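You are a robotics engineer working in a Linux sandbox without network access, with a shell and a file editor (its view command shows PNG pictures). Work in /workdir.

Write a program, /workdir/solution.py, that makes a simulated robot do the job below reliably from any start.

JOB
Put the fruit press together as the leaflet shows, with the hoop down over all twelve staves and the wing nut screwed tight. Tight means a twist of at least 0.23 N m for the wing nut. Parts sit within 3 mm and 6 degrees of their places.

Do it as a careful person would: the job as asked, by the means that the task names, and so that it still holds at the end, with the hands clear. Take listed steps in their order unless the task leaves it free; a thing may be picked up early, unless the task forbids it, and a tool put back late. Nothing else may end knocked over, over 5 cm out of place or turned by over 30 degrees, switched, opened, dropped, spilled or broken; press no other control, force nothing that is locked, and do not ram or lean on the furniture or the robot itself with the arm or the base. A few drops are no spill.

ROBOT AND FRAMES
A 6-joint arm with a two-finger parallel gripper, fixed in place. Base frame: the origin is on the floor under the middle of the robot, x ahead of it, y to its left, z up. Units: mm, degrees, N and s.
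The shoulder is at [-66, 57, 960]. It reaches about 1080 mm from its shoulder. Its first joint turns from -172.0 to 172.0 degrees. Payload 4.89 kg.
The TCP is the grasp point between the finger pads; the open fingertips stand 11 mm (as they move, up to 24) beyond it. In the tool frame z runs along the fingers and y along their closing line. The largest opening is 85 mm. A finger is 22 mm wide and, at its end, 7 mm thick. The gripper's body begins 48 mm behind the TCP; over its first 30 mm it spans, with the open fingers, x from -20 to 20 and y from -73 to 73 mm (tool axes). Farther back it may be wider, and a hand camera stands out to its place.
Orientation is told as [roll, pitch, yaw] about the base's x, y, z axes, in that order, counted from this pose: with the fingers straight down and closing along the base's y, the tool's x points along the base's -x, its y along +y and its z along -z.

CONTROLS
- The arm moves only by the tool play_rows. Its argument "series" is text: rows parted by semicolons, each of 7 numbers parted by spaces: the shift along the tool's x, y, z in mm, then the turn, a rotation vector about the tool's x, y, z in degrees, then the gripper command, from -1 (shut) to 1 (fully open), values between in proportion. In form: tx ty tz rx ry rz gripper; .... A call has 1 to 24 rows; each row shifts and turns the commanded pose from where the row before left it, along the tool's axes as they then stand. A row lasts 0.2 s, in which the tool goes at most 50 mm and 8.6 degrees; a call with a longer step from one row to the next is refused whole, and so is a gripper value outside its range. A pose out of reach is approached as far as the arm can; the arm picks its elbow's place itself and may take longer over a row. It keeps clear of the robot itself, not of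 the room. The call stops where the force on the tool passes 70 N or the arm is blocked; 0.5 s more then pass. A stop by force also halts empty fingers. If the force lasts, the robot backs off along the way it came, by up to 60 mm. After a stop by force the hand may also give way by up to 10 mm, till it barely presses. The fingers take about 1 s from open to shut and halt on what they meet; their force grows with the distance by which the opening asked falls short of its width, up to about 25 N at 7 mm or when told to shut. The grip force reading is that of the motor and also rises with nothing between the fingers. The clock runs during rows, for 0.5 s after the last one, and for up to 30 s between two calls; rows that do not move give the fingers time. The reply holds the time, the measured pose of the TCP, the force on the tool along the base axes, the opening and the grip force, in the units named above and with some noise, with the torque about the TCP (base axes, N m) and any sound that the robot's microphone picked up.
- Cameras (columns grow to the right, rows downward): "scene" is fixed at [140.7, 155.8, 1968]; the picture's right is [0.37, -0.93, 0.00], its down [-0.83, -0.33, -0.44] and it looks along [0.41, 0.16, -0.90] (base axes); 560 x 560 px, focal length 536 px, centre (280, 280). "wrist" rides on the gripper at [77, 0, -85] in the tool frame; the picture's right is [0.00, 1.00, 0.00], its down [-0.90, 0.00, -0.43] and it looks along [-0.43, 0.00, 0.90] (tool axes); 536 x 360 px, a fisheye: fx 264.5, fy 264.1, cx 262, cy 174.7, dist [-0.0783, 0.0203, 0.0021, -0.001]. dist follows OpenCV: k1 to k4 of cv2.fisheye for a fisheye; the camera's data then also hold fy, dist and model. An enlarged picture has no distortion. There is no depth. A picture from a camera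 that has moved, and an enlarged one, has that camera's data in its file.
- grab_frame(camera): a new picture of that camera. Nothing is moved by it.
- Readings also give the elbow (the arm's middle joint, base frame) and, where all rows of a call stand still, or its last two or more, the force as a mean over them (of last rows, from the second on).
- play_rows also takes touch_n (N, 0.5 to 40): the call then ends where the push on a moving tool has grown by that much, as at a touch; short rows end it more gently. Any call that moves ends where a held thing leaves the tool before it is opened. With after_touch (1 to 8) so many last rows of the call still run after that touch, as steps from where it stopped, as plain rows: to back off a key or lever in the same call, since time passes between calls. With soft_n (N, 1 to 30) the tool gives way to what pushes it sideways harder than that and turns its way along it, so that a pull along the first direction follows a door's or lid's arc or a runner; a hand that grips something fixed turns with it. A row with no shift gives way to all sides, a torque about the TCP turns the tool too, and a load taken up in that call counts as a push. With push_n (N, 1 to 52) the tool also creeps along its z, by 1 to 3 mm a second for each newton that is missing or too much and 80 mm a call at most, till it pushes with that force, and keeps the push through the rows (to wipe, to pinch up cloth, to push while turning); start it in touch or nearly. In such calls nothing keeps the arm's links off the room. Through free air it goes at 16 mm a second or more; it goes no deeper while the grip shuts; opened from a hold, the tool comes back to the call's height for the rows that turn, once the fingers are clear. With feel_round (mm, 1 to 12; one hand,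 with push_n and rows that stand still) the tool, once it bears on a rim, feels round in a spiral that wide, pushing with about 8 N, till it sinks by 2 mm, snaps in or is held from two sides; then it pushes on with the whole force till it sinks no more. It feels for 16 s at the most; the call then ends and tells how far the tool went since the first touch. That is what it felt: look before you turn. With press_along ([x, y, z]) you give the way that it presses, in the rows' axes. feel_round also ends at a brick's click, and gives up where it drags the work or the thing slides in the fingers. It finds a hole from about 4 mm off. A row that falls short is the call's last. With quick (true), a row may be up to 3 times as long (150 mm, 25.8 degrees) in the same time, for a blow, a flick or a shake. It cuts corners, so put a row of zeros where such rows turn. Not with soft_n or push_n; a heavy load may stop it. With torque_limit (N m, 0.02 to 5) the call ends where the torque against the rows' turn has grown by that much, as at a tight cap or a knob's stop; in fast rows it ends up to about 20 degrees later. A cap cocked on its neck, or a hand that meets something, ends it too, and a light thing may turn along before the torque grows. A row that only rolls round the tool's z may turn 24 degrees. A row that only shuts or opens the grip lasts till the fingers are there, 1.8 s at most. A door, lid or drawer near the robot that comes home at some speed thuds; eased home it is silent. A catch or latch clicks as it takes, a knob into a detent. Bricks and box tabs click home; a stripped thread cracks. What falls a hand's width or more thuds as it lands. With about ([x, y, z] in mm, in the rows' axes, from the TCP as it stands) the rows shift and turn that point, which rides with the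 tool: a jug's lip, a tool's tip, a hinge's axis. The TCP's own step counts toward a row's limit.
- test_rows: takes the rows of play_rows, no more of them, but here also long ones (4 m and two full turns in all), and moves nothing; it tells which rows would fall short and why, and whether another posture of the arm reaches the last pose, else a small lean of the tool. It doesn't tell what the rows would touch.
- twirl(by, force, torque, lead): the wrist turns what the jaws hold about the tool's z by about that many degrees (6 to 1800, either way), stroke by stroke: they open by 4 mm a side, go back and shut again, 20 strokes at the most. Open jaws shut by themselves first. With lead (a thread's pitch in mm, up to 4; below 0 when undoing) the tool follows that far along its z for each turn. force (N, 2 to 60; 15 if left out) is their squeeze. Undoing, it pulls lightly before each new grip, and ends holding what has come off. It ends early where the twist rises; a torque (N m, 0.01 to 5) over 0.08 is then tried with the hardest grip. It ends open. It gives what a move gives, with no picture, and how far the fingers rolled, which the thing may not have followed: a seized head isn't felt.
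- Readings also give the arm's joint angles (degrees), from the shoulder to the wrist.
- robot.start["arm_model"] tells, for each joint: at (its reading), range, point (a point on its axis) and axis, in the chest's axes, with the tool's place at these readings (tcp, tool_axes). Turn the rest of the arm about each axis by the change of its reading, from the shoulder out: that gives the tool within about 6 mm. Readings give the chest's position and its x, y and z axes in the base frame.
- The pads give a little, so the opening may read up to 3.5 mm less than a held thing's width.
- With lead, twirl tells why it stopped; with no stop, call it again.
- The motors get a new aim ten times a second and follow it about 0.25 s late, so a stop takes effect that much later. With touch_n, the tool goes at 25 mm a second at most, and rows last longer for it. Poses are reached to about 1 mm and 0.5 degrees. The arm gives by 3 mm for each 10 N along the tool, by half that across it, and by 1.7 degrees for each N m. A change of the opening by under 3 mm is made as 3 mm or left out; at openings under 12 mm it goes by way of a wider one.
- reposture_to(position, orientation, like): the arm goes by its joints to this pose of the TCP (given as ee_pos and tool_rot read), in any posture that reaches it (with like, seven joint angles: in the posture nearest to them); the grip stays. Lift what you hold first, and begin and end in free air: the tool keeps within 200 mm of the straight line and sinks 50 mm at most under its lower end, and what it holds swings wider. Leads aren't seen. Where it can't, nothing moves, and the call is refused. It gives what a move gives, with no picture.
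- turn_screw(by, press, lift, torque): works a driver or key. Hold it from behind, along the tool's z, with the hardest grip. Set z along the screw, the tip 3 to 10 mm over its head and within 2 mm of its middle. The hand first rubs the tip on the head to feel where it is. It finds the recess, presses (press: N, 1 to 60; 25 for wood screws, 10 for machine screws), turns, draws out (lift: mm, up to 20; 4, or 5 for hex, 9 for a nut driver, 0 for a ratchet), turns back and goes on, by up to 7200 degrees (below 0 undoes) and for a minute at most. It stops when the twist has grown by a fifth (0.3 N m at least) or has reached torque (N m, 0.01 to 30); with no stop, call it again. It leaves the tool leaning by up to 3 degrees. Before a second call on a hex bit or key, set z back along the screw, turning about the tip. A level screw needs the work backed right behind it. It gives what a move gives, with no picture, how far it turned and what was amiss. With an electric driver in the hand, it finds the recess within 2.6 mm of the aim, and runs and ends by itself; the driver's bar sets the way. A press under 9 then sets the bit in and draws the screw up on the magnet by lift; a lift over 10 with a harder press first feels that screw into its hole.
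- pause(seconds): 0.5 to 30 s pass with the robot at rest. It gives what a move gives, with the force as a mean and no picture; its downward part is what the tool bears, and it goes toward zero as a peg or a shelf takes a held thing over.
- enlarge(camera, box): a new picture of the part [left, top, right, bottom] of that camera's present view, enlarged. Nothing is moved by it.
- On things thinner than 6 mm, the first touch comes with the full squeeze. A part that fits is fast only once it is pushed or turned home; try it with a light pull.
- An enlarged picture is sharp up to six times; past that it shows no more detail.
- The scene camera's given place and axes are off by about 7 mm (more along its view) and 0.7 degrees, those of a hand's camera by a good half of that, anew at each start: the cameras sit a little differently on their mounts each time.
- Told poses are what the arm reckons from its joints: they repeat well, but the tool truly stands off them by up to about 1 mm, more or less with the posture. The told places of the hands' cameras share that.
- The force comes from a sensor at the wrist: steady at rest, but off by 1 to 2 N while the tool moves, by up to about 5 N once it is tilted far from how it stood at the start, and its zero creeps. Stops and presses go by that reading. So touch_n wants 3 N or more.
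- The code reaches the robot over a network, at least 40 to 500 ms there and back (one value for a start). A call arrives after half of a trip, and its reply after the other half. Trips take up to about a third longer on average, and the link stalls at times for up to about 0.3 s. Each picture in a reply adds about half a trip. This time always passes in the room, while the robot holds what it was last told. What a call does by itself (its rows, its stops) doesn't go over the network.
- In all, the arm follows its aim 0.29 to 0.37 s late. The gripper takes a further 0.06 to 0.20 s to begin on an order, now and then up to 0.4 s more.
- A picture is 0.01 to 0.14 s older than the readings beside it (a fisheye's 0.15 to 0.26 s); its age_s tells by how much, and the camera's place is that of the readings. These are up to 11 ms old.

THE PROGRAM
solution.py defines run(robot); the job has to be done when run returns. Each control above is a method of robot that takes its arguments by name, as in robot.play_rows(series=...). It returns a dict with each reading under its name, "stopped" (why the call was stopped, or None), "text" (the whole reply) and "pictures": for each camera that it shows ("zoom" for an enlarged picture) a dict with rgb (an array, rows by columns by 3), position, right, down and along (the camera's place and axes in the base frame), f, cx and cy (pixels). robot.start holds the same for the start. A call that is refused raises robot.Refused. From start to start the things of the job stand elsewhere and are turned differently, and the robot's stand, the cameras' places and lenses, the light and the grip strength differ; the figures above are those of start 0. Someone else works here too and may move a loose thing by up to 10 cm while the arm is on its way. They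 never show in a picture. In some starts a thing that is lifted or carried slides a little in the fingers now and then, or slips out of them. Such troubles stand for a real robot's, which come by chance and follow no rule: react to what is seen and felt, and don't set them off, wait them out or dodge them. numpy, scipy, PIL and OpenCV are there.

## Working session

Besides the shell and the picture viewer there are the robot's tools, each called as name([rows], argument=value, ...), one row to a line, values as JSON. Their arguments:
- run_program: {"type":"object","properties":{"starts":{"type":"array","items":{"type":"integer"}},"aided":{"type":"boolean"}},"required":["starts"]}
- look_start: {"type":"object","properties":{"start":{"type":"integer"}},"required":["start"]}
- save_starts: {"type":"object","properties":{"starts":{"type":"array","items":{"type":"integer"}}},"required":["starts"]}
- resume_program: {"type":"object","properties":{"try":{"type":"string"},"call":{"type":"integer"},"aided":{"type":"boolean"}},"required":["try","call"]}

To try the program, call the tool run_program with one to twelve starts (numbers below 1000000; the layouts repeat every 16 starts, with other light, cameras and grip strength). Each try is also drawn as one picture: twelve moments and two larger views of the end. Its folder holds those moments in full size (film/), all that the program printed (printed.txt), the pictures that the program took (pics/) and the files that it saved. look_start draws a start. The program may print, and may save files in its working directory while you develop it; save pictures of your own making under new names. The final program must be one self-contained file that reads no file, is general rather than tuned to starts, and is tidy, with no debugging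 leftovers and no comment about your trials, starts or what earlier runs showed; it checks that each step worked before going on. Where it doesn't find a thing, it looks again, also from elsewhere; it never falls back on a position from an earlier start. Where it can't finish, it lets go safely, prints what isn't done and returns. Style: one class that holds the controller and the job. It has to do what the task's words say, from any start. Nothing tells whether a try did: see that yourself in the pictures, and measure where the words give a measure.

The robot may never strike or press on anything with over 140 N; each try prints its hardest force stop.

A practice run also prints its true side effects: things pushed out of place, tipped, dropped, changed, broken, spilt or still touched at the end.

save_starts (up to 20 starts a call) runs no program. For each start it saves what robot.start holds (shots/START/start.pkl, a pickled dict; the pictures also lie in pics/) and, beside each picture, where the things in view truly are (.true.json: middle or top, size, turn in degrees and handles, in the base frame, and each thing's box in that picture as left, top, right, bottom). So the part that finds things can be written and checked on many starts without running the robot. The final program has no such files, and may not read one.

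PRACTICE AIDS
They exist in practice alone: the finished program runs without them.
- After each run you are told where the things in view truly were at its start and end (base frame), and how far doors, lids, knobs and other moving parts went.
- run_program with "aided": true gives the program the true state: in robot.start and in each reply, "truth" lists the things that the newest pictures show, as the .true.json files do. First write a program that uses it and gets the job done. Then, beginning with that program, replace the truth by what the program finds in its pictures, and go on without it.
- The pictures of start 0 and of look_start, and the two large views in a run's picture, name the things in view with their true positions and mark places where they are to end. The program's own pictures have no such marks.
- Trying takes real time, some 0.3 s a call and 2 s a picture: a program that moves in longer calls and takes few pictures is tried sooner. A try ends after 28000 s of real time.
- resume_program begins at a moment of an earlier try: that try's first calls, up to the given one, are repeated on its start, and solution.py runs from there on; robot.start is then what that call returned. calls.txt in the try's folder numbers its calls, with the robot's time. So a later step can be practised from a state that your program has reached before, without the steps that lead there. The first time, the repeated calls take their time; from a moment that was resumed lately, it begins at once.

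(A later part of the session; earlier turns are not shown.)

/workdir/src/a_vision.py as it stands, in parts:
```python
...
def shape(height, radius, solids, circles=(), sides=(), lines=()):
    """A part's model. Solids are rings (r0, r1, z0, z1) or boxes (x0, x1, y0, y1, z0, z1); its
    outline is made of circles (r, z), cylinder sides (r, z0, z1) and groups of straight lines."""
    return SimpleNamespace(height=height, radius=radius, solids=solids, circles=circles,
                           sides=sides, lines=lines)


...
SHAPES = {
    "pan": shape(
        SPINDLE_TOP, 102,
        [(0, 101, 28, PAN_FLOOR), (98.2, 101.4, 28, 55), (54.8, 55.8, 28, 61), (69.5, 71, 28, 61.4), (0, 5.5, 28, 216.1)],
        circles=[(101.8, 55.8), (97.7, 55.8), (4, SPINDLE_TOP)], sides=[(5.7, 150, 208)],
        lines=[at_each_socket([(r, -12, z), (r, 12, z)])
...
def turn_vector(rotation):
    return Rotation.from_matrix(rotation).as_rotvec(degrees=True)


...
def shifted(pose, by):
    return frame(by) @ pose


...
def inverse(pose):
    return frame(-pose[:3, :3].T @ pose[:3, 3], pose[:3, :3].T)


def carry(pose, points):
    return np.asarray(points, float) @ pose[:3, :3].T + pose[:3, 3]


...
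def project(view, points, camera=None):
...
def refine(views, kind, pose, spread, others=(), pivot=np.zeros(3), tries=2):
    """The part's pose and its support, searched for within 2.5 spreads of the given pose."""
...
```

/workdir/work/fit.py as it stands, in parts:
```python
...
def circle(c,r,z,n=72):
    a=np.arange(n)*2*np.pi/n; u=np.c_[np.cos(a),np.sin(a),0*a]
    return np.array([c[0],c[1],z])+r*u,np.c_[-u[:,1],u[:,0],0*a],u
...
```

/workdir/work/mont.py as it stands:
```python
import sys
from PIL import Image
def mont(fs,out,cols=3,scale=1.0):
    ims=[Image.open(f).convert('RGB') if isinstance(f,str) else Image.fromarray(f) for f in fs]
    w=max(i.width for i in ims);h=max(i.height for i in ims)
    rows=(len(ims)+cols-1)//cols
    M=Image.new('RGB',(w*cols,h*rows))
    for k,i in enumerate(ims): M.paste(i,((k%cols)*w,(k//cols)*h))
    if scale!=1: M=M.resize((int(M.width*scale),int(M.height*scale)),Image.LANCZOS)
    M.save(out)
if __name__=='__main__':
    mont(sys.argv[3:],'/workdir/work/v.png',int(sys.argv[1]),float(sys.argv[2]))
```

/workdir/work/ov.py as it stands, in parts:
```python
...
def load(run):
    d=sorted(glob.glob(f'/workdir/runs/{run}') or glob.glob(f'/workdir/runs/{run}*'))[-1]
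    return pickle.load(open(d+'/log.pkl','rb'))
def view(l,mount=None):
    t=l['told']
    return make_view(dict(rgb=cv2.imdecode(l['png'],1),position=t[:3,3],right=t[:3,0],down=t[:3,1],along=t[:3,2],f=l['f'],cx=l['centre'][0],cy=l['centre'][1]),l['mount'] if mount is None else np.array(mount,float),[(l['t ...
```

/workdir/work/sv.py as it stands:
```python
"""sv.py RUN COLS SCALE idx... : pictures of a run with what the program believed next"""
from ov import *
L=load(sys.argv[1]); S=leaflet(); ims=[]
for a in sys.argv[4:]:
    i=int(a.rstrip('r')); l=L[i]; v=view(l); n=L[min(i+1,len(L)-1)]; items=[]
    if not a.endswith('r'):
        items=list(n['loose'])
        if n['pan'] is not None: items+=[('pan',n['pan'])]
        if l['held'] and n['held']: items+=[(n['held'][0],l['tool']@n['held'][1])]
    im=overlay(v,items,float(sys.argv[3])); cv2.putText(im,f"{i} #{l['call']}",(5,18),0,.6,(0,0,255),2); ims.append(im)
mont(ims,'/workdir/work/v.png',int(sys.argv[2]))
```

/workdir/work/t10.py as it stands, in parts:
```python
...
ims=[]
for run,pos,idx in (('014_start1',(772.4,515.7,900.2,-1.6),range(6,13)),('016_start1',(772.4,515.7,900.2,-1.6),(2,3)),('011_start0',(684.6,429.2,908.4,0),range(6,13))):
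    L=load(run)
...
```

```bash
cd /workdir && grep -E "locate|lower\(|fit_in.*=" runs/020_start102/printed.txt | cut -c1-170 | head -90
```

```text
    #55 lower(strainer disc,315) = True gap0.0
  #60 locate(strainer disc) = <572.4,342.4,940.7 y93.4 l0.0> s0.61 rel<0.3,-0.1,0.1 y-0.0 l0.0>
#60 fit_in(strainer disc) = <572.4,342.4,940.7 y93.4 l0.0>
    #76 lower(ram,285) = True gap0.3
  #81 locate(ram) = <572.5,342.8,943.9 y93.3 l0.0> s0.82 rel<0.9,-0.1,0.4 y-0.0 l0.0>
#81 fit_in(ram) = <572.5,342.8,943.9 y93.3 l0.0>
    #106 lower(stave 1,360.00) = False gap15.8
    #112 lower(stave 1,360.00) = True gap0.8
  #117 locate(stave 1) = <510.9,338.0,943.0 y-86.6 l0.7> s0.58 rel<0.3,0.3,2.1 y0.0 l0.7>
#117 fit_in(stave 1) = <510.9,338.0,943.0 y-86.6 l0.7>
    #134 lower(stave 2,-150.00) = True gap-0.6
  #139 locate(stave 2) = <520.9,307.7,950.1 y-56.6 l1.0> s0.80 rel<0.1,0.1,9.5 y-0.0 l1.0>
    #151 lower(stave 2,-150.00) = True gap-2.0
  #156 locate(stave 2) = <520.3,307.5,943.3 y-56.6 l0.1> s0.80 rel<-0.2,-0.5,2.7 y0.0 l0.1>
#156 fit_in(stave 2) = <520.3,307.5,943.3 y-56.6 l0.1>
    #172 lower(stave 3,-120.00) = True gap-0.4
  #177 locate(stave 3) = <544.8,286.5,943.1 y-26.7 l0.5> s0.66 rel<0.1,0.1,2.6 y0.0 l0.5>
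#177 fit_in(stave 3) = <544.8,286.5,943.1 y-26.7 l0.5>
    #193 lower(stave 4,-90.00) = True gap-0.5
  #198 locate(stave 4) = <576.2,279.9,942.5 y3.4 l0.5> s0.84 rel<-0.0,0.3,2.1 y-0.0 l0.5>
#198 fit_in(stave 4) = <576.2,279.9,942.5 y3.4 l0.5>
    #214 lower(stave 5,-60.00) = True gap1.2
  #219 locate(stave 5) = <606.5,290.2,946.4 y33.3 l1.6> s0.82 rel<-0.2,0.1,5.8 y-0.0 l1.6>
    #231 lower(stave 5,-60.00) = True gap1.4
  #236 locate(stave 5) = <606.4,290.1,941.3 y33.4 l0.6> s0.77 rel<0.1,0.3,0.7 y-0.0 l0.6>
#236 fit_in(stave 5) = <606.4,290.1,941.3 y33.4 l0.6>
    #252 lower(stave 6,-30.00) = True gap-0.5
  #257 locate(stave 6) = <627.9,313.7,941.1 y63.5 l0.4> s0.71 rel<-0.3,-0.1,0.4 y-0.0 l0.4>
#257 fit_in(stave 6) = <627.9,313.7,941.1 y63.5 l0.4>
    #273 lower(stave 7,-0.00) = True gap-0.9
  #278 locate(stave 7) = <634.4,345.3,945.5 y93.6 l2.1> s0.59 rel<-0.3,0.2,4.8 y-0.0 l2.1>
    #293 lower(stave 7,-0.00) = True gap-0.5
  #298 locate(stave 7) = <634.1,345.6,945.3 y93.5 l2.2> s0.58 rel<-0.1,0.2,4.8 y-0.0 l2.2>
    #310 lower(stave 7,-0.00) = True gap-0.9
  #315 locate(stave 7) = <634.5,345.3,940.4 y93.4 l0.6> s0.55 rel<0.1,0.1,-0.4 y-0.0 l0.6>
#315 fit_in(stave 7) = <634.5,345.3,940.4 y93.4 l0.6>
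    #332 lower(stave 8,210.00) = True gap-0.4
  #337 locate(stave 8) = <623.9,376.3,941.4 y123.6 l0.7> s0.58 rel<0.2,0.1,0.8 y-0.0 l0.7>
#337 fit_in(stave 8) = <623.9,376.3,941.4 y123.6 l0.7>
    #353 lower(stave 9,240.00) = True gap-0.8
  #358 locate(stave 9) = <600.0,397.1,947.2 y153.5 l1.6> s0.68 rel<-0.0,0.3,6.4 y0.0 l1.6>
    #373 lower(stave 9,60.00) = True gap0.1
  #378 locate(stave 9) = <599.8,397.6,945.2 y153.5 l1.9> s0.76 rel<0.2,0.1,4.5 y0.0 l1.9>
    #390 lower(stave 9,60.00) = True gap0.4
  #395 locate(stave 9) = <599.9,397.1,945.4 y153.5 l2.1> s0.75 rel<0.2,0.2,4.7 y0.0 l2.1>
    #407 lower(stave 9,60.00) = True gap0.2
  #412 locate(stave 9) = <600.3,397.2,944.9 y152.8 l1.8> s0.76 rel<0.7,0.0,4.3 y0.0 l1.8>
    #424 lower(stave 9,60.00) = True gap1.0
  #429 locate(stave 9) = <599.7,397.2,946.8 y153.7 l1.7> s0.70 rel<-0.0,0.3,6.2 y0.0 l1.7>
    #441 lower(stave 9,60.00) = True gap-0.1
  #446 locate(stave 9) = <600.2,397.3,941.0 y153.2 l0.5> s0.71 rel<0.3,0.0,0.4 y0.0 l0.5>
#446 fit_in(stave 9) = <600.2,397.3,941.0 y153.2 l0.5>
    #462 lower(stave 10,270.00) = True gap-0.8
  #467 locate(stave 10) = <568.6,403.9,939.6 y-176.8 l0.4> s0.70 rel<0.4,-0.2,-1.1 y0.0 l0.4>
#467 fit_in(stave 10) = <568.6,403.9,939.6 y-176.8 l0.4>
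    #483 lower(stave 11,300.00) = True gap0.4
  #488 locate(stave 11) = <538.2,393.3,941.3 y-146.4 l0.6> s0.55 rel<0.0,0.2,0.7 y0.0 l0.6>
#488 fit_in(stave 11) = <538.2,393.3,941.3 y-146.4 l0.6>
    #509 lower(stave 12,330.00) = True gap-1.1
  #514 locate(stave 12) = <517.2,369.9,941.8 y-117.0 l0.7> s0.76 rel<0.1,0.1,1.1 y-0.0 l0.7>
#514 fit_in(stave 12) = <517.2,369.9,941.8 y-117.0 l0.7>
    #530 lower(hoop,300) = True gap-0.6
  #535 locate(hoop) = <572.5,341.7,1032.9 y94.0 l0.1> s0.78 rel<-0.2,0.0,0.2 y-0.0 l0.1>
#535 fit_in(hoop) = <572.5,341.7,1032.9 y94.0 l0.1>
    #551 lower(block 1,255) = True gap-0.1
  #556 locate(block 1) = <572.8,342.0,1034.0 y93.5 l0.0> s0.80 rel<0.1,-0.2,0.3 y-0.0 l0.0>
#556 fit_in(block 1) = <572.8,342.0,1034.0 y93.5 l0.0>
    #572 lower(block 2,270) = True gap-0.2
  #577 locate(block 2) = <571.7,341.4,1051.9 y93.6 l0.0> s0.85 rel<-0.4,0.8,0.1 y-0.0 l0.0>
#577 fit_in(block 2) = <571.7,341.4,1051.9 y93.6 l0.0>
    #593 lower(block 3,195) = True gap-0.2
  #598 locate(block 3) = <572.4,342.8,1069.9 y93.5 l0.0> s0.90 rel<0.8,-0.0,0.2 y0.0 l0.0>
#598 fit_in(block 3) = <572.4,342.8,1069.9 y93.5 l0.0>
    #614 lower(washer,270) = True gap-0.3
  #619 locate(washer) = <572.8,341.6,1087.8 y93.3 l0.0> s0.71 rel<-0.2,-0.2,0.0 y-0.0 l0.0>
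#619 fit_in(washer) = <572.8,341.6,1087.8 y93.3 l0.0>
    #636 lower(wing nut,255) = True gap9.1
  #641 locate(wing nut) = <572.2,341.6,1107.3 y170.7 l0.0> s0.68 rel<-0.2,0.2,9.6 y77.3 l0.0>
#641 fit_in(wing nut) = <572.2,341.6,1107.3 y170.7 l0.0>
  #682 locate(wing nut) = <569.2,341.8,1101.8 y137.5 l0.0> s0.70 rel<-0.3,0.5,4.1 y43.9 l0.0>
  #708 locate(wing nut) = <572.5,341.7,1097.2 y-174.6 l0.0> s0.70 rel<-0.2,0.1,-0.5 y92.4 l0.0>
  #729 locate(wing nut) = <572.3,341.4,1097.2 y154.8 l0.0> s0.74 rel<-0.2,0.2,-0.5 y62.7 l0.0>
```

```bash
cd /workdir && python work/sv.py 020_start111 3 1.0 26 27 28 29 31 37
```

```text
(no output)
```

View /workdir/work/v.png

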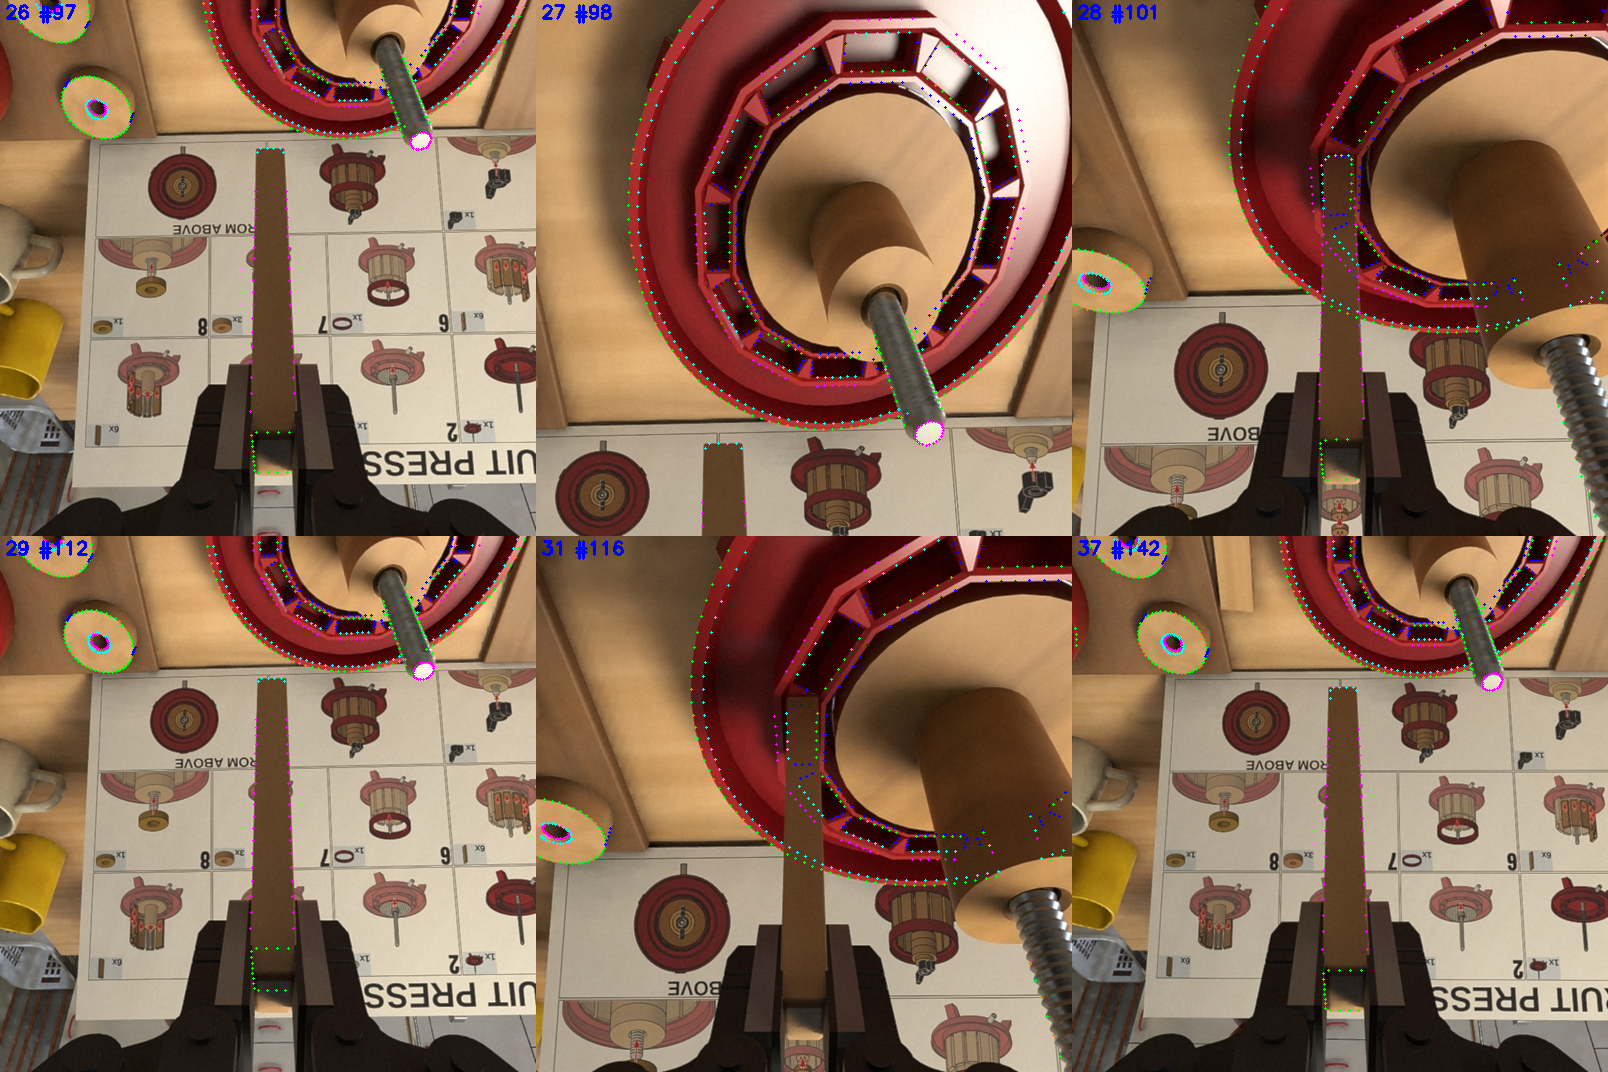

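```bash
cd /workdir/work && cat > z.py <<'EOF'
from ov import *
L=load(sys.argv[1]); ims=[]
for a in sys.argv[2:]:
    i,x,y,h=map(int,a.split(','))
    l=L[i]; v=view(l); n=L[min(i+1,len(L)-1)]
    crop=v.rgb[max(y-h,0):y+h,max(x-h,0):x+h]
    g=(np.clip(crop/255.*1.8,0,1)**0.7*255).astype(np.uint8)
    ims.append(cv2.resize(g,(520,520),interpolation=cv2.INTER_CUBIC))
mont(ims,'/workdir/work/v.png',3)
EOF
python z.py 020_start111 28,268,170,60 31,268,180,60 26,270,440,70 28,268,450,70 29,270,440,70 31,268,470,66
```

```text
(no output)
```

View /workdir/work/v.png

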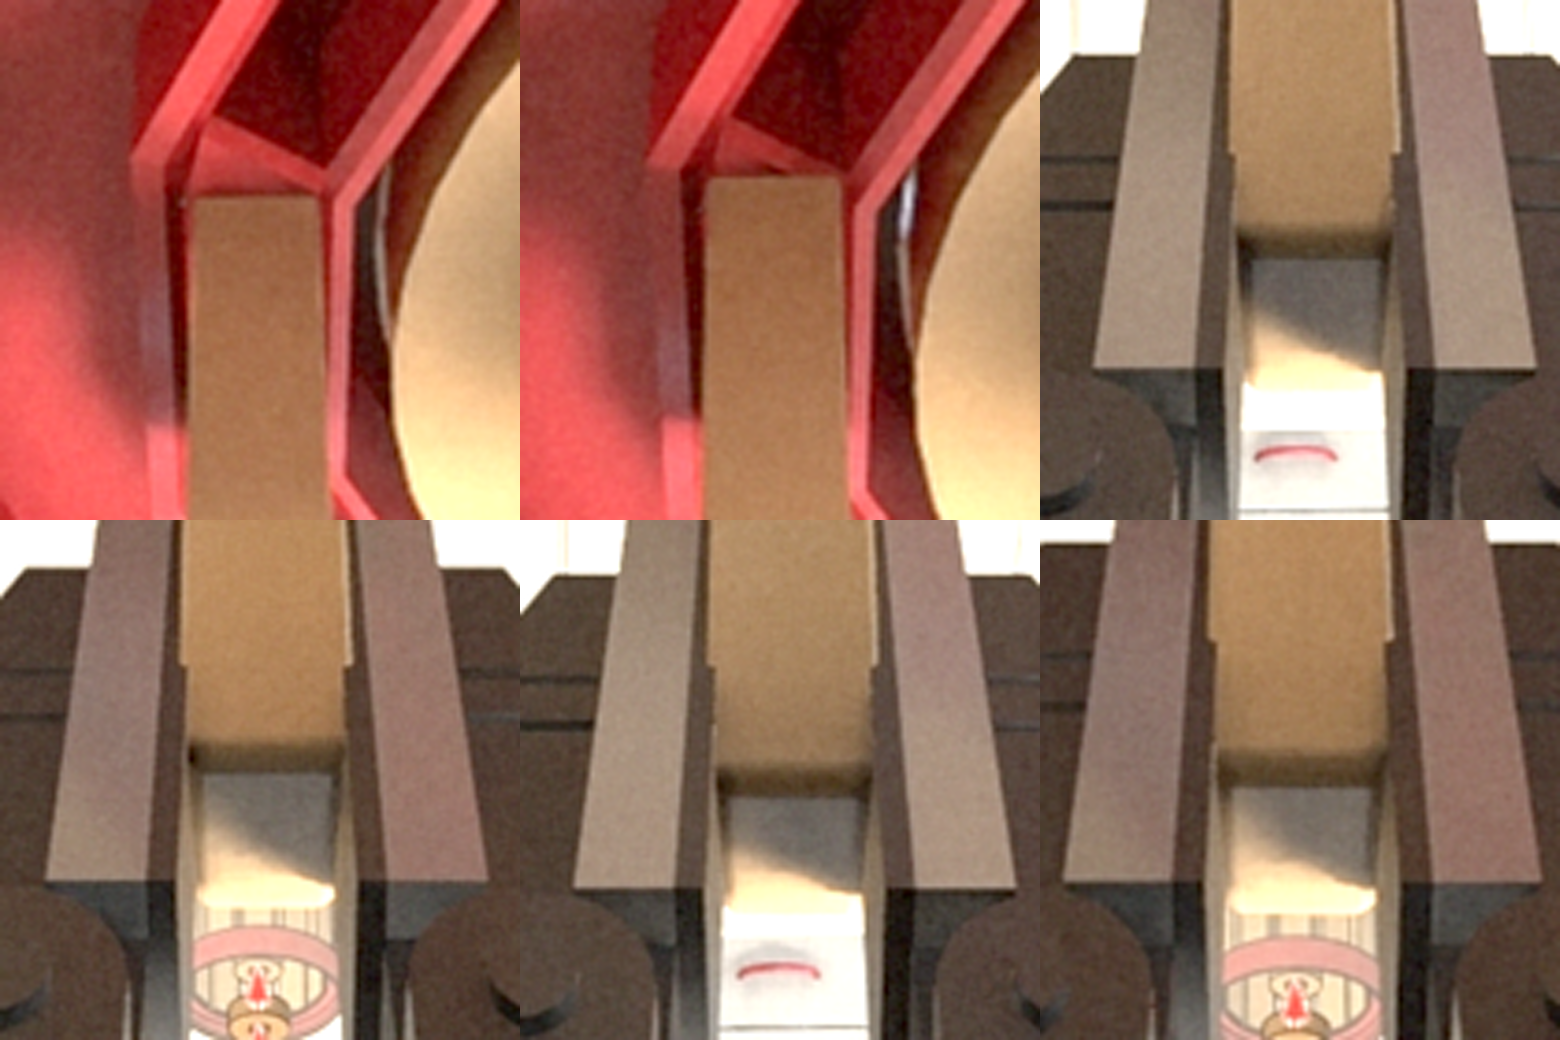

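```bash
cd /workdir/work && cat > inh.py <<'EOF'
from ov import *
import re
def cases():
    out=[]
    for run in ('020_start101','020_start102','020_start105','020_start111','011_start0','012_start0'):
        try: L=load(run)
        except Exception as e: continue
        for i,l in enumerate(L[:-1]):
            if l['held'] and l['held'][0]=='stave':
                p=l['tool']@l['held'][1]
                if np.linalg.norm(l['point']-carry(p,[0,0,47.5]))<25 and p[2,3]>1080:
                    out.append((run,i,l,L[i+1]))
    return out
if __name__=='__main__':
    C=cases(); print(len(C)); ims=[]
    for run,i,l,n in C[::3][:24]:
        v=view(l); p=l['tool']@n['held'][1]
        c=project(v,carry(p,[0,0,100])); x,y=int(c[0]),min(int(c[1]),536-60)
        crop=v.rgb[y-60:y+60,x-40:x+40]
        im=cv2.resize(crop,None,fx=3,fy=3,interpolation=cv2.INTER_CUBIC)
        for X in (-12.7,12.7):
            q=(project(v,carry(p,[X,0,104.7]))-[x-40,y-60]+.5)*3
            cv2.circle(im,(int(q[0]),int(q[1])),2,(0,255,0),-1)
        cv2.putText(im,f"{run[-3:]} {i}",(3,15),0,.5,(255,255,0),1)
        ims.append(im)
    mont(ims,'/workdir/work/v.png',8)
EOF
python inh.py
```

```text
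45
```

View /workdir/work/v.png

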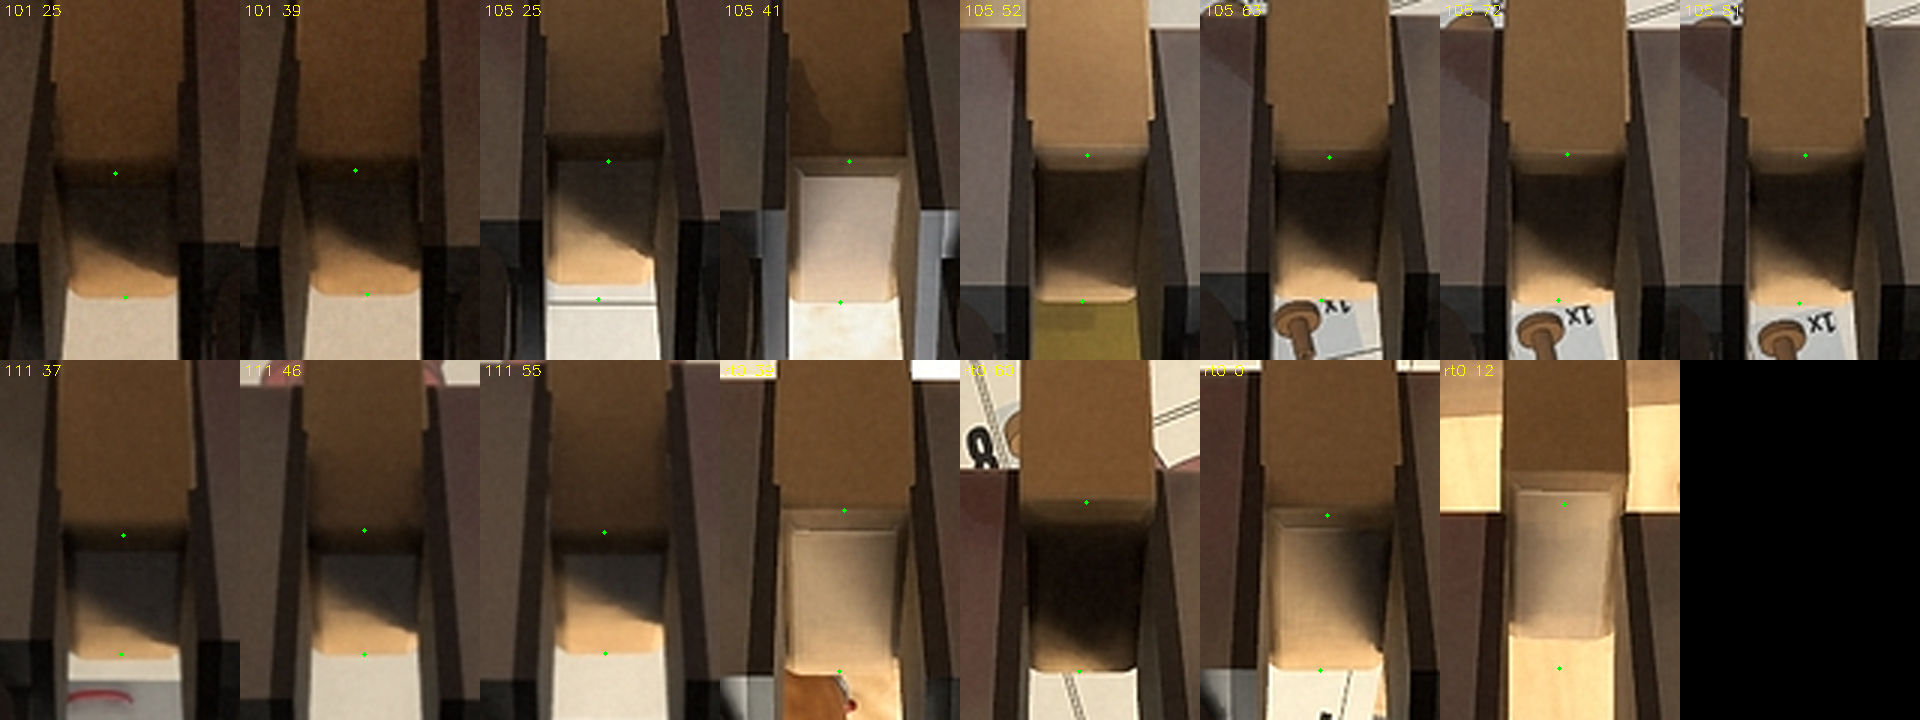

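```bash
cd /workdir/work && cat > inh2.py <<'EOF'
from inh import *
def ends(x,y,z): return [[(s*x,-y,z),(s*x,y,z)] for s in (-1,1)]
def longs(x,y,z): return [[(-x,s*y,z),(x,s*y,z)] for s in (-1,1)]
V=[[(x, y, 22), (x, y, 102)] for x in (-12.8, 12.8) for y in (-4.9, 4.9)]
SHAPES['b']=shape(105,14,SHAPES['stave'].solids,lines=[ends(11.8,3.6,105),ends(13,3.6,103.8),ends(12.8,3.6,0.8),longs(12,4.7,104.7),V])
SHAPES['c']=shape(105,14,SHAPES['stave'].solids,lines=[ends(12.7,3.6,104.7),ends(12.7,3.6,0.3),longs(12,4.7,104.7),V])
C=cases()
def meas(v,kind,pose,tool,spread):
    pivot = carry(inverse(pose) @ tool, [0, 0, 15])
    R=[refine([v], kind, shifted(pose, [0, 0, -s]), spread, [], pivot) for s in range(0,29,7)]
    R.sort(key=lambda r:-r[0])
    s,p=R[0]; d=inverse(pose)@p
    other=[r[0] for r in R if abs(r[1][2,3]-p[2,3])>3][0]
    return f"s{s:.2f}/{other:.2f} x{d[0,3]:5.1f} z{d[2,3]:5.1f} r{turn_vector(d[:3,:3])[1]:4.1f}"
for run,i,l,n in C:
    v=view(l); pose=l['tool']@l['held'][1]
    print(run[-3:],f"{i:3d}",' | '.join(meas(v,k,pose,l['tool'],s) for k,s in (('stave',[1.2,.7,2,.5,.6,.5]),('b',[.4,.7,2,.5,1,.5]),('b',[.4,.7,2,.5,.3,.5]),('c',[.4,.7,2,.5,1,.5]))),flush=True)
EOF
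python inh2.py
```

```text
101  25 s0.70/0.52 x  0.1 z -0.2 r-0.2 | s0.66/0.42 x -0.3 z -0.1 r 0.1 | s0.67/0.42 x -0.1 z -0.2 r-0.0 | s0.65/0.48 x  0.8 z -1.4 r-0.5
101  28 s0.68/0.57 x  0.0 z-11.2 r 0.3 | s0.58/0.43 x -0.6 z-10.7 r 0.4 | s0.57/0.45 x -0.1 z-11.4 r-0.0 | s0.69/0.50 x -0.2 z-11.1 r 0.2
101  31 s0.65/0.48 x  0.2 z-11.4 r 0.2 | s0.57/0.48 x -0.9 z-10.1 r 0.6 | s0.60/0.50 x -0.2 z-11.0 r 0.1 | s0.67/0.51 x -0.0 z-11.1 r 0.1
101  39 s0.65/0.51 x  0.2 z -0.1 r-0.2 | s0.67/0.43 x -0.0 z -0.0 r-0.0 | s0.69/0.43 x -0.0 z -0.1 r-0.0 | s0.65/0.47 x  0.8 z -1.0 r-0.5
101  43 s0.74/0.67 x  0.0 z-11.6 r 0.2 | s0.63/0.48 x -1.9 z -8.8 r 1.1 | s0.65/0.48 x -0.2 z-11.3 r 0.1 | s0.74/0.56 x -0.0 z-11.4 r 0.1
101  46 s0.73/0.68 x  0.1 z-11.6 r 0.3 | s0.62/0.52 x -0.1 z-11.5 r-0.0 | s0.63/0.48 x -0.1 z-11.4 r-0.0 | s0.73/0.61 x -0.1 z-11.4 r 0.1
105  25 s0.75/0.71 x -0.1 z  0.9 r-0.1 | s0.76/0.51 x  0.4 z -0.3 r-0.2 | s0.75/0.51 x  0.2 z -0.3 r-0.1 | s0.77/0.57 x  1.2 z -1.0 r-0.7
105  31 s0.59/0.47 x  1.0 z -0.6 r-0.4 | s0.56/0.39 x  0.6 z -0.2 r-0.4 | s0.55/0.41 x -0.1 z -2.5 r 0.0 | s0.63/0.45 x  1.0 z -0.5 r-0.6
105  36 s0.68/0.56 x  0.6 z -0.7 r-0.5 | s0.73/0.46 x  0.1 z -0.2 r-0.1 | s0.70/0.46 x  0.1 z -0.2 r-0.1 | s0.68/0.53 x  0.8 z -0.9 r-0.6
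105  41 s0.72/0.57 x  0.7 z -0.3 r-0.5 | s0.76/0.53 x -0.8 z -0.1 r 0.4 | s0.75/0.52 x  0.1 z -0.0 r-0.1 | s0.75/0.58 x  0.9 z -0.5 r-0.6
105  46 s0.73/0.50 x  1.7 z -0.5 r-0.3 | s0.64/0.42 x  0.9 z  0.4 r-0.5 | s0.57/0.44 x  0.1 z  0.3 r-0.0 | s0.71/0.49 x  1.2 z  0.2 r-0.7
105  49 s0.74/0.55 x -0.0 z  0.3 r-0.1 | s0.72/0.50 x -0.4 z  0.5 r 0.2 | s0.71/0.45 x -0.3 z  0.5 r 0.1 | s0.76/0.49 x  0.1 z  0.3 r-0.1
105  52 s0.75/0.56 x  1.0 z -5.6 r-0.2 | s0.72/0.51 x  0.4 z -5.1 r-0.2 | s0.72/0.43 x  0.2 z -5.1 r-0.1 | s0.77/0.48 x  0.8 z -5.3 r-0.5
105  55 s0.73/0.44 x  0.4 z -0.2 r-0.1 | s0.75/0.42 x -0.0 z  0.2 r 0.1 | s0.74/0.40 x -0.1 z  0.2 r 0.0 | s0.79/0.66 x  0.3 z  0.0 r-0.1
105  60 s0.68/0.53 x  1.4 z  0.1 r-0.5 | s0.65/0.49 x  1.0 z  0.6 r-0.5 | s0.60/0.53 x -0.1 z  0.6 r 0.1 | s0.68/0.60 x  1.6 z  0.2 r-1.0
105  63 s0.67/0.55 x -0.2 z -4.7 r 0.0 | s0.72/0.50 x  0.4 z -4.3 r-0.2 | s0.72/0.50 x  0.3 z -4.1 r-0.1 | s0.70/0.55 x -0.4 z -5.2 r 0.2
105  66 s0.65/0.57 x  0.2 z -5.0 r-0.1 | s0.77/0.52 x  0.3 z -4.7 r-0.2 | s0.76/0.47 x  0.3 z -4.5 r-0.1 | s0.72/0.59 x -0.1 z -4.8 r 0.1
105  69 s0.75/0.58 x -0.5 z -4.6 r 0.7 | s0.74/0.49 x -0.2 z -4.4 r 0.1 | s0.72/0.50 x -0.0 z -4.3 r 0.1 | s0.70/0.53 x -0.9 z -5.2 r 0.6
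105  72 s0.68/0.56 x -0.2 z -5.2 r 0.2 | s0.72/0.42 x  0.6 z -4.3 r-0.3 | s0.74/0.45 x  0.3 z -4.3 r-0.1 | s0.66/0.52 x  1.0 z -5.6 r-0.6
105  75 s0.67/0.55 x  0.3 z -4.6 r-0.2 | s0.74/0.46 x  0.4 z -3.5 r-0.2 | s0.81/0.46 x  0.1 z -3.7 r-0.1 | s0.73/0.51 x  0.0 z -3.7 r 0.0
105  78 s0.63/0.54 x  0.4 z -4.7 r-0.1 | s0.70/0.50 x  0.7 z -4.4 r-0.4 | s0.73/0.50 x  0.3 z -4.5 r-0.2 | s0.70/0.58 x -0.2 z -5.2 r 0.1
105  81 s0.75/0.55 x -0.3 z -5.4 r 0.2 | s0.70/0.47 x  1.1 z -4.9 r-0.7 | s0.67/0.47 x  0.3 z -4.4 r-0.1 | s0.72/0.63 x -0.0 z -5.0 r 0.1
111  26 s0.70/0.58 x -0.5 z -1.9 r 0.1 | s0.73/0.53 x -1.2 z -1.1 r 0.6 | s0.63/0.53 x  0.0 z -2.9 r 0.0 | s0.71/0.59 x -0.4 z -2.1 r 0.2
111  29 s0.63/0.60 x -1.2 z -8.6 r 0.1 | s0.71/0.58 x -3.5 z  1.8 r 2.0 | s0.60/0.47 x -0.0 z  2.3 r-0.0 | s0.68/0.62 x -1.1 z -1.8 r 0.7
111  37 s0.62/0.60 x -1.1 z -0.8 r 0.1 | s0.65/0.56 x -1.4 z -0.8 r 0.7 | s0.58/0.55 x -0.1 z -2.6 r 0.1 | s0.70/0.66 x -1.6 z -0.3 r 1.0
111  40 s0.72/0.63 x  0.8 z -6.0 r 0.0 | s0.61/0.58 x -0.2 z-14.9 r 0.1 | s0.61/0.57 x -0.1 z-14.9 r 0.1 | s0.69/0.67 x  0.0 z-15.1 r-0.0
111  43 s0.76/0.65 x  1.3 z -6.0 r-0.2 | s0.67/0.62 x  0.2 z -4.6 r-0.0 | s0.65/0.62 x  0.1 z -4.6 r-0.0 | s0.71/0.69 x  1.4 z-15.0 r-0.8
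111  46 s0.74/0.66 x  0.8 z -7.3 r-0.1 | s0.62/0.61 x  1.1 z-18.9 r-0.7 | s0.59/0.59 x -0.3 z-16.1 r 0.1 | s0.73/0.70 x  0.7 z -7.1 r-0.4
111  49 s0.70/0.67 x  0.7 z -6.8 r-0.2 | s0.66/0.63 x -0.3 z -5.6 r 0.2 | s0.66/0.61 x -0.2 z -5.5 r 0.1 | s0.73/0.71 x  1.5 z-16.0 r-0.8
111  52 s0.73/0.60 x  1.1 z -6.4 r-0.1 | s0.63/0.60 x  0.1 z -5.3 r-0.0 | s0.62/0.60 x  0.1 z -5.2 r-0.0 | s0.69/0.67 x  0.7 z-15.6 r-0.4
111  55 s0.66/0.63 x  0.5 z -6.3 r-0.0 | s0.57/0.57 x -0.5 z -5.2 r 0.3 | s0.56/0.55 x -0.3 z-14.9 r 0.1 | s0.65/0.64 x -0.2 z-15.1 r 0.1
rt0  25 s0.76/0.70 x  0.5 z -7.8 r-0.3 | s0.80/0.62 x  1.0 z -8.8 r-0.4 | s0.74/0.62 x -0.1 z -7.0 r 0.1 | s0.78/0.62 x  1.3 z -9.0 r-0.6
rt0  32 s0.75/0.54 x  0.9 z -2.8 r-0.6 | s0.77/0.52 x  1.0 z -2.7 r-0.5 | s0.68/0.49 x  0.1 z -2.8 r-0.0 | s0.85/0.57 x  1.4 z -2.9 r-0.9
rt0  39 s0.72/0.50 x  1.0 z  0.1 r-0.5 | s0.81/0.47 x  0.6 z  0.4 r-0.3 | s0.76/0.46 x  0.2 z  0.4 r-0.1 | s0.73/0.52 x  1.1 z  0.2 r-0.6
rt0  46 s0.69/0.52 x  1.0 z -0.4 r-0.6 | s0.68/0.46 x  0.5 z  0.1 r-0.3 | s0.66/0.43 x  0.1 z  0.1 r-0.1 | s0.71/0.53 x  1.1 z -0.4 r-0.7
rt0  53 s0.73/0.55 x  0.5 z -0.0 r-0.4 | s0.79/0.42 x  0.2 z  0.2 r-0.2 | s0.80/0.50 x  0.1 z  0.1 r-0.1 | s0.80/0.52 x  0.6 z -0.0 r-0.4
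rt0  60 s0.67/0.60 x  2.1 z -9.6 r-0.5 | s0.71/0.55 x  0.4 z -7.8 r-0.3 | s0.73/0.45 x -0.2 z -7.8 r 0.0 | s0.68/0.59 x  1.7 z -8.8 r-0.9
rt0  67 s0.69/0.53 x  0.9 z -0.5 r-0.3 | s0.74/0.49 x  0.5 z -0.1 r-0.3 | s0.73/0.55 x  0.2 z -0.1 r-0.1 | s0.72/0.56 x  1.1 z -0.6 r-0.7
rt0  74 s0.72/0.48 x  1.3 z  0.2 r-0.5 | s0.75/0.48 x  0.9 z  0.6 r-0.5 | s0.67/0.49 x  0.1 z  0.5 r-0.0 | s0.78/0.58 x  1.4 z  0.3 r-0.8
rt0   0 s0.71/0.53 x  1.1 z  0.2 r-0.5 | s0.77/0.44 x  0.7 z  0.5 r-0.4 | s0.71/0.44 x  0.1 z  0.5 r-0.1 | s0.81/0.52 x  1.1 z  0.3 r-0.7
rt0   5 s0.67/0.49 x  0.6 z -0.6 r-0.4 | s0.78/0.45 x  0.1 z  0.1 r-0.0 | s0.78/0.48 x  0.0 z  0.1 r-0.0 | s0.72/0.51 x  0.9 z -0.8 r-0.5
rt0  10 s0.79/0.61 x -1.6 z-16.5 r 0.2 | s0.80/0.52 x -2.0 z-16.4 r 1.1 | s0.65/0.43 x -0.3 z-16.2 r 0.1 | s0.76/0.60 x -2.2 z-15.6 r 1.2
rt0  12 s0.77/0.68 x -1.1 z-17.9 r 0.0 | s0.75/0.50 x -0.4 z-19.7 r 0.3 | s0.73/0.46 x -0.3 z-19.4 r 0.1 | s0.70/0.56 x -0.6 z-18.9 r 0.4
rt0  17 s0.77/0.47 x  0.6 z -0.4 r-0.3 | s0.75/0.41 x  0.2 z -0.1 r-0.1 | s0.75/0.41 x  0.1 z -0.1 r-0.1 | s0.77/0.48 x  0.7 z -0.5 r-0.4
rt0  29 s0.70/0.48 x  1.0 z  0.2 r-0.5 | s0.78/0.49 x  0.5 z  0.6 r-0.3 | s0.79/0.48 x  0.3 z  0.5 r-0.1 | s0.73/0.55 x  1.2 z  0.0 r-0.7
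```

```bash
cd /workdir/work && cat > inh3.py <<'EOF'
from inh import *
def ends(x,y,z): return [[(s*x,-y,z),(s*x,y,z)] for s in (-1,1)]
def longs(x,y,z): return [[(-x,s*y,z),(x,s*y,z)] for s in (-1,1)]
def V(a,b,x=12.8,y=4.9): return [[(x_, y_, a), (x_, y_, b)] for x_ in (-x, x) for y_ in (-y, y)]
SHAPES['b']=shape(105,14,SHAPES['stave'].solids,lines=[ends(11.8,3.6,105),ends(13,3.6,103.8),ends(12.8,3.6,0.8),V(2,14),V(20,80)])
SHAPES['c']=shape(105,14,SHAPES['stave'].solids,lines=[*[[l] for l in ends(11.8,3.6,105)],ends(13,3.6,103.8),ends(12.8,3.6,0.8),V(2,12),V(20,80)])
C=cases()
def meas(v,kind,pose,tool,spread):
    pivot = carry(inverse(pose) @ tool, [0, 0, 15])
    R=[refine([v], kind, shifted(pose, [0, 0, -s]), spread, [], pivot) for s in range(0,29,7)]
    R.sort(key=lambda r:-r[0])
    s,p=R[0]; d=inverse(pose)@p
    other=[r[0] for r in R if abs(r[1][2,3]-p[2,3])>3][0]
    return f"s{s:.2f}/{other:.2f} x{d[0,3]:5.1f} y{d[1,3]:5.1f} z{d[2,3]:5.1f} r{turn_vector(d[:3,:3])[1]:4.1f}"
for run,i,l,n in C:
    v=view(l); pose=l['tool']@l['held'][1]
    print(run[-3:],f"{i:3d}",' | '.join(meas(v,k,pose,l['tool'],s) for k,s in (('b',[.4,.7,2,.5,1,.5]),('c',[.4,.7,2,.5,1,.5]),('c',[.3,.7,2,.5,.8,.5]))),flush=True)
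EOF
python inh3.py
```

```text
101  25 s0.76/0.44 x -0.2 y  0.4 z -0.1 r 0.1 | s0.74/0.44 x -0.2 y  0.4 z -0.1 r 0.1 | s0.74/0.43 x -0.2 y  0.4 z -0.1 r 0.1
101  28 s0.65/0.54 x -0.5 y  0.3 z-10.9 r 0.4 | s0.65/0.54 x -0.0 y  0.4 z-11.6 r 0.1 | s0.68/0.55 x -0.5 y  0.3 z-10.9 r 0.4
101  31 s0.75/0.54 x -1.0 y  0.8 z -9.9 r 0.5 | s0.72/0.52 x -0.3 y  0.7 z-11.1 r 0.2 | s0.72/0.58 x -0.9 y  0.8 z-10.0 r 0.6
101  39 s0.80/0.47 x -0.0 y  0.6 z -0.0 r-0.0 | s0.79/0.48 x -0.0 y  0.6 z -0.0 r-0.0 | s0.78/0.47 x -0.0 y  0.6 z -0.0 r-0.0
101  43 s0.76/0.60 x -1.0 y  0.2 z-10.3 r 0.6 | s0.73/0.60 x -1.0 y  0.2 z-10.3 r 0.6 | s0.74/0.58 x -0.4 y  0.2 z-11.2 r 0.2
101  46 s0.75/0.67 x -0.9 y  0.1 z-10.2 r 0.5 | s0.72/0.68 x -0.1 y  0.1 z-11.5 r-0.1 | s0.72/0.68 x -0.1 y  0.1 z-11.5 r-0.0
105  25 s0.83/0.52 x  0.4 y -0.9 z -0.2 r-0.2 | s0.81/0.51 x  0.4 y -0.9 z -0.2 r-0.2 | s0.81/0.51 x  0.3 y -0.9 z -0.2 r-0.2
105  31 s0.59/0.35 x  0.8 y -0.8 z -0.3 r-0.5 | s0.58/0.34 x  0.8 y -0.8 z -0.3 r-0.5 | s0.55/0.35 x  0.4 y -0.8 z  0.1 r-0.3
105  36 s0.80/0.44 x  0.1 y  0.5 z -0.2 r-0.1 | s0.79/0.43 x  0.1 y  0.5 z -0.2 r-0.1 | s0.79/0.43 x  0.1 y  0.5 z -0.2 r-0.1
105  41 s0.84/0.51 x -0.6 y  1.0 z -0.1 r 0.3 | s0.83/0.51 x -0.6 y  1.0 z -0.1 r 0.3 | s0.83/0.51 x  0.3 y  1.0 z  0.0 r-0.2
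105  46 s0.71/0.37 x  0.8 y -0.6 z  0.4 r-0.5 | s0.71/0.38 x  0.8 y -0.5 z  0.5 r-0.5 | s0.70/0.38 x  0.7 y -0.6 z  0.4 r-0.4
105  49 s0.69/0.38 x -0.4 y  0.4 z  0.5 r 0.2 | s0.69/0.51 x -0.4 y  0.4 z  0.5 r 0.2 | s0.70/0.38 x -0.4 y  0.4 z  0.5 r 0.2
105  52 s0.71/0.45 x  0.4 y -0.7 z -5.0 r-0.2 | s0.73/0.44 x  0.4 y -0.7 z -5.0 r-0.2 | s0.73/0.39 x  0.3 y -0.7 z -5.0 r-0.2
105  55 s0.70/0.37 x -0.1 y -0.6 z  0.3 r 0.1 | s0.72/0.38 x -0.1 y -0.6 z  0.3 r 0.1 | s0.72/0.39 x -0.1 y -0.6 z  0.3 r 0.1
105  60 s0.71/0.54 x  0.9 y -0.9 z  0.6 r-0.5 | s0.69/0.42 x  0.9 y -0.9 z  0.6 r-0.5 | s0.75/0.50 x -0.3 y -0.7 z  2.6 r 0.2
105  63 s0.75/0.45 x  0.4 y  0.0 z -4.3 r-0.2 | s0.75/0.42 x  0.4 y  0.1 z -4.1 r-0.2 | s0.73/0.43 x  0.4 y -0.0 z -4.2 r-0.2
105  66 s0.78/0.51 x  0.4 y  0.1 z -4.5 r-0.1 | s0.78/0.48 x  0.4 y  0.1 z -4.5 r-0.1 | s0.77/0.44 x  0.3 y  0.1 z -4.5 r-0.2
105  69 s0.77/0.49 x -0.1 y  0.2 z -4.2 r 0.2 | s0.75/0.46 x -0.1 y  0.2 z -4.2 r 0.2 | s0.75/0.46 x -0.2 y  0.2 z -4.2 r 0.1
105  72 s0.72/0.43 x  0.5 y  0.2 z -4.3 r-0.2 | s0.68/0.42 x  0.7 y  0.4 z -4.3 r-0.3 | s0.74/0.45 x  0.4 y  0.2 z -4.5 r-0.2
105  75 s0.76/0.42 x  0.3 y -0.1 z -3.7 r-0.2 | s0.75/0.43 x  0.3 y  0.1 z -3.7 r-0.2 | s0.75/0.43 x  0.3 y -0.1 z -3.7 r-0.2
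105  78 s0.75/0.44 x  0.5 y  0.1 z -4.5 r-0.3 | s0.74/0.41 x  0.6 y  0.1 z -4.4 r-0.3 | s0.74/0.44 x  0.5 y  0.1 z -4.4 r-0.3
105  81 s0.69/0.46 x  0.6 y -0.1 z -4.5 r-0.3 | s0.66/0.45 x  0.6 y -0.1 z -4.8 r-0.4 | s0.66/0.43 x  0.6 y -0.1 z -4.8 r-0.4
111  26 s0.86/0.51 x -1.3 y  0.7 z -1.1 r 0.7 | s0.86/0.48 x -1.3 y  0.7 z -1.1 r 0.7 | s0.86/0.50 x -1.2 y  0.7 z -1.1 r 0.6
111  29 s0.87/0.63 x -3.8 y  0.5 z  1.8 r 2.2 | s0.87/0.59 x -3.8 y  0.5 z  1.8 r 2.2 | s0.74/0.57 x -2.6 y  0.5 z  1.8 r 1.5
111  37 s0.77/0.47 x -1.4 y  0.3 z -0.8 r 0.8 | s0.76/0.45 x -1.4 y  0.3 z -0.8 r 0.8 | s0.75/0.47 x -1.3 y  0.3 z -0.8 r 0.7
111  40 s0.68/0.55 x -0.3 y  0.6 z -4.7 r 0.1 | s0.66/0.50 x -0.2 y  0.5 z -4.9 r 0.1 | s0.72/0.48 x  0.6 y  0.5 z -6.0 r-0.4
111  43 s0.76/0.60 x  0.2 y  0.4 z -4.6 r-0.1 | s0.73/0.56 x  0.1 y  0.4 z -4.5 r-0.1 | s0.73/0.51 x  0.1 y  0.4 z -4.6 r-0.0
111  46 s0.71/0.57 x -0.2 y  0.2 z -6.1 r 0.1 | s0.68/0.57 x -0.2 y  0.2 z -6.2 r 0.1 | s0.68/0.57 x -0.2 y  0.2 z -6.1 r 0.1
111  49 s0.80/0.64 x -0.4 y  0.1 z -5.5 r 0.2 | s0.77/0.61 x -0.3 y  0.0 z -5.6 r 0.2 | s0.77/0.58 x -0.4 y  0.0 z -5.5 r 0.2
111  52 s0.72/0.58 x  0.1 y  0.5 z -5.1 r-0.0 | s0.70/0.56 x  0.1 y  0.5 z -5.2 r-0.0 | s0.70/0.50 x  0.1 y  0.5 z -5.1 r-0.0
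111  55 s0.62/0.48 x -0.5 y  0.8 z -5.2 r 0.3 | s0.60/0.47 x -0.5 y  0.8 z -5.2 r 0.3 | s0.60/0.41 x -0.5 y  0.8 z -5.2 r 0.3
rt0  25 s0.85/0.70 x  0.9 y  0.6 z -8.7 r-0.5 | s0.88/0.68 x  0.9 y  0.6 z -8.7 r-0.5 | s0.88/0.64 x  0.9 y  0.6 z -8.7 r-0.5
rt0  32 s0.77/0.44 x  1.0 y  1.9 z -2.8 r-0.5 | s0.78/0.40 x  1.0 y  1.9 z -2.8 r-0.5 | s0.77/0.40 x  0.9 y  1.9 z -2.7 r-0.4
rt0  39 s0.85/0.41 x  0.6 y -0.2 z  0.4 r-0.3 | s0.84/0.42 x  0.6 y -0.2 z  0.4 r-0.3 | s0.83/0.42 x  0.6 y -0.2 z  0.4 r-0.3
rt0  46 s0.74/0.38 x  0.5 y -0.3 z  0.2 r-0.3 | s0.71/0.38 x  0.5 y -0.3 z  0.2 r-0.3 | s0.71/0.38 x  0.5 y -0.3 z  0.2 r-0.3
rt0  53 s0.81/0.38 x  0.2 y  1.3 z  0.2 r-0.2 | s0.80/0.39 x  0.2 y  1.3 z  0.2 r-0.2 | s0.80/0.38 x  0.2 y  1.3 z  0.1 r-0.1
rt0  60 s0.83/0.39 x  0.5 y  0.9 z -7.8 r-0.3 | s0.83/0.62 x  0.5 y  0.9 z -7.8 r-0.3 | s0.80/0.61 x  0.3 y  0.9 z -7.8 r-0.2
rt0  67 s0.79/0.34 x  0.5 y  1.6 z -0.1 r-0.2 | s0.77/0.37 x  0.5 y  1.5 z -0.1 r-0.2 | s0.77/0.40 x  0.5 y  1.5 z -0.1 r-0.2
rt0  74 s0.75/0.45 x  0.9 y  0.8 z  0.6 r-0.5 | s0.75/0.44 x  0.9 y  0.8 z  0.6 r-0.5 | s0.75/0.44 x  0.8 y  0.8 z  0.6 r-0.5
rt0   0 s0.77/0.42 x  0.7 y  0.8 z  0.5 r-0.4 | s0.76/0.41 x  0.7 y  0.8 z  0.5 r-0.4 | s0.76/0.45 x  0.7 y  0.8 z  0.5 r-0.4
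rt0   5 s0.82/0.37 x  0.1 y  0.7 z  0.1 r-0.1 | s0.81/0.38 x  0.1 y  0.5 z  0.1 r-0.1 | s0.81/0.38 x  0.1 y  0.7 z  0.1 r-0.1
rt0  10 s0.78/0.50 x -1.8 y -0.7 z-16.7 r 1.1 | s0.77/0.47 x -1.8 y -0.7 z-16.7 r 1.1 | s0.73/0.43 x -1.8 y -0.5 z-16.7 r 1.1
rt0  12 s0.76/0.53 x -0.3 y  1.9 z-19.7 r 0.2 | s0.76/0.51 x -0.4 y  1.9 z-19.7 r 0.2 | s0.76/0.51 x -0.4 y  1.9 z-19.7 r 0.2
rt0  17 s0.74/0.37 x  0.2 y  0.3 z -0.1 r-0.1 | s0.73/0.37 x  0.2 y  0.4 z -0.1 r-0.1 | s0.73/0.36 x  0.2 y  0.4 z -0.1 r-0.1
rt0  29 s0.85/0.40 x  0.5 y  1.1 z  0.6 r-0.3 | s0.85/0.40 x  0.5 y  1.1 z  0.6 r-0.3 | s0.85/0.46 x  0.5 y  1.1 z  0.6 r-0.3
```

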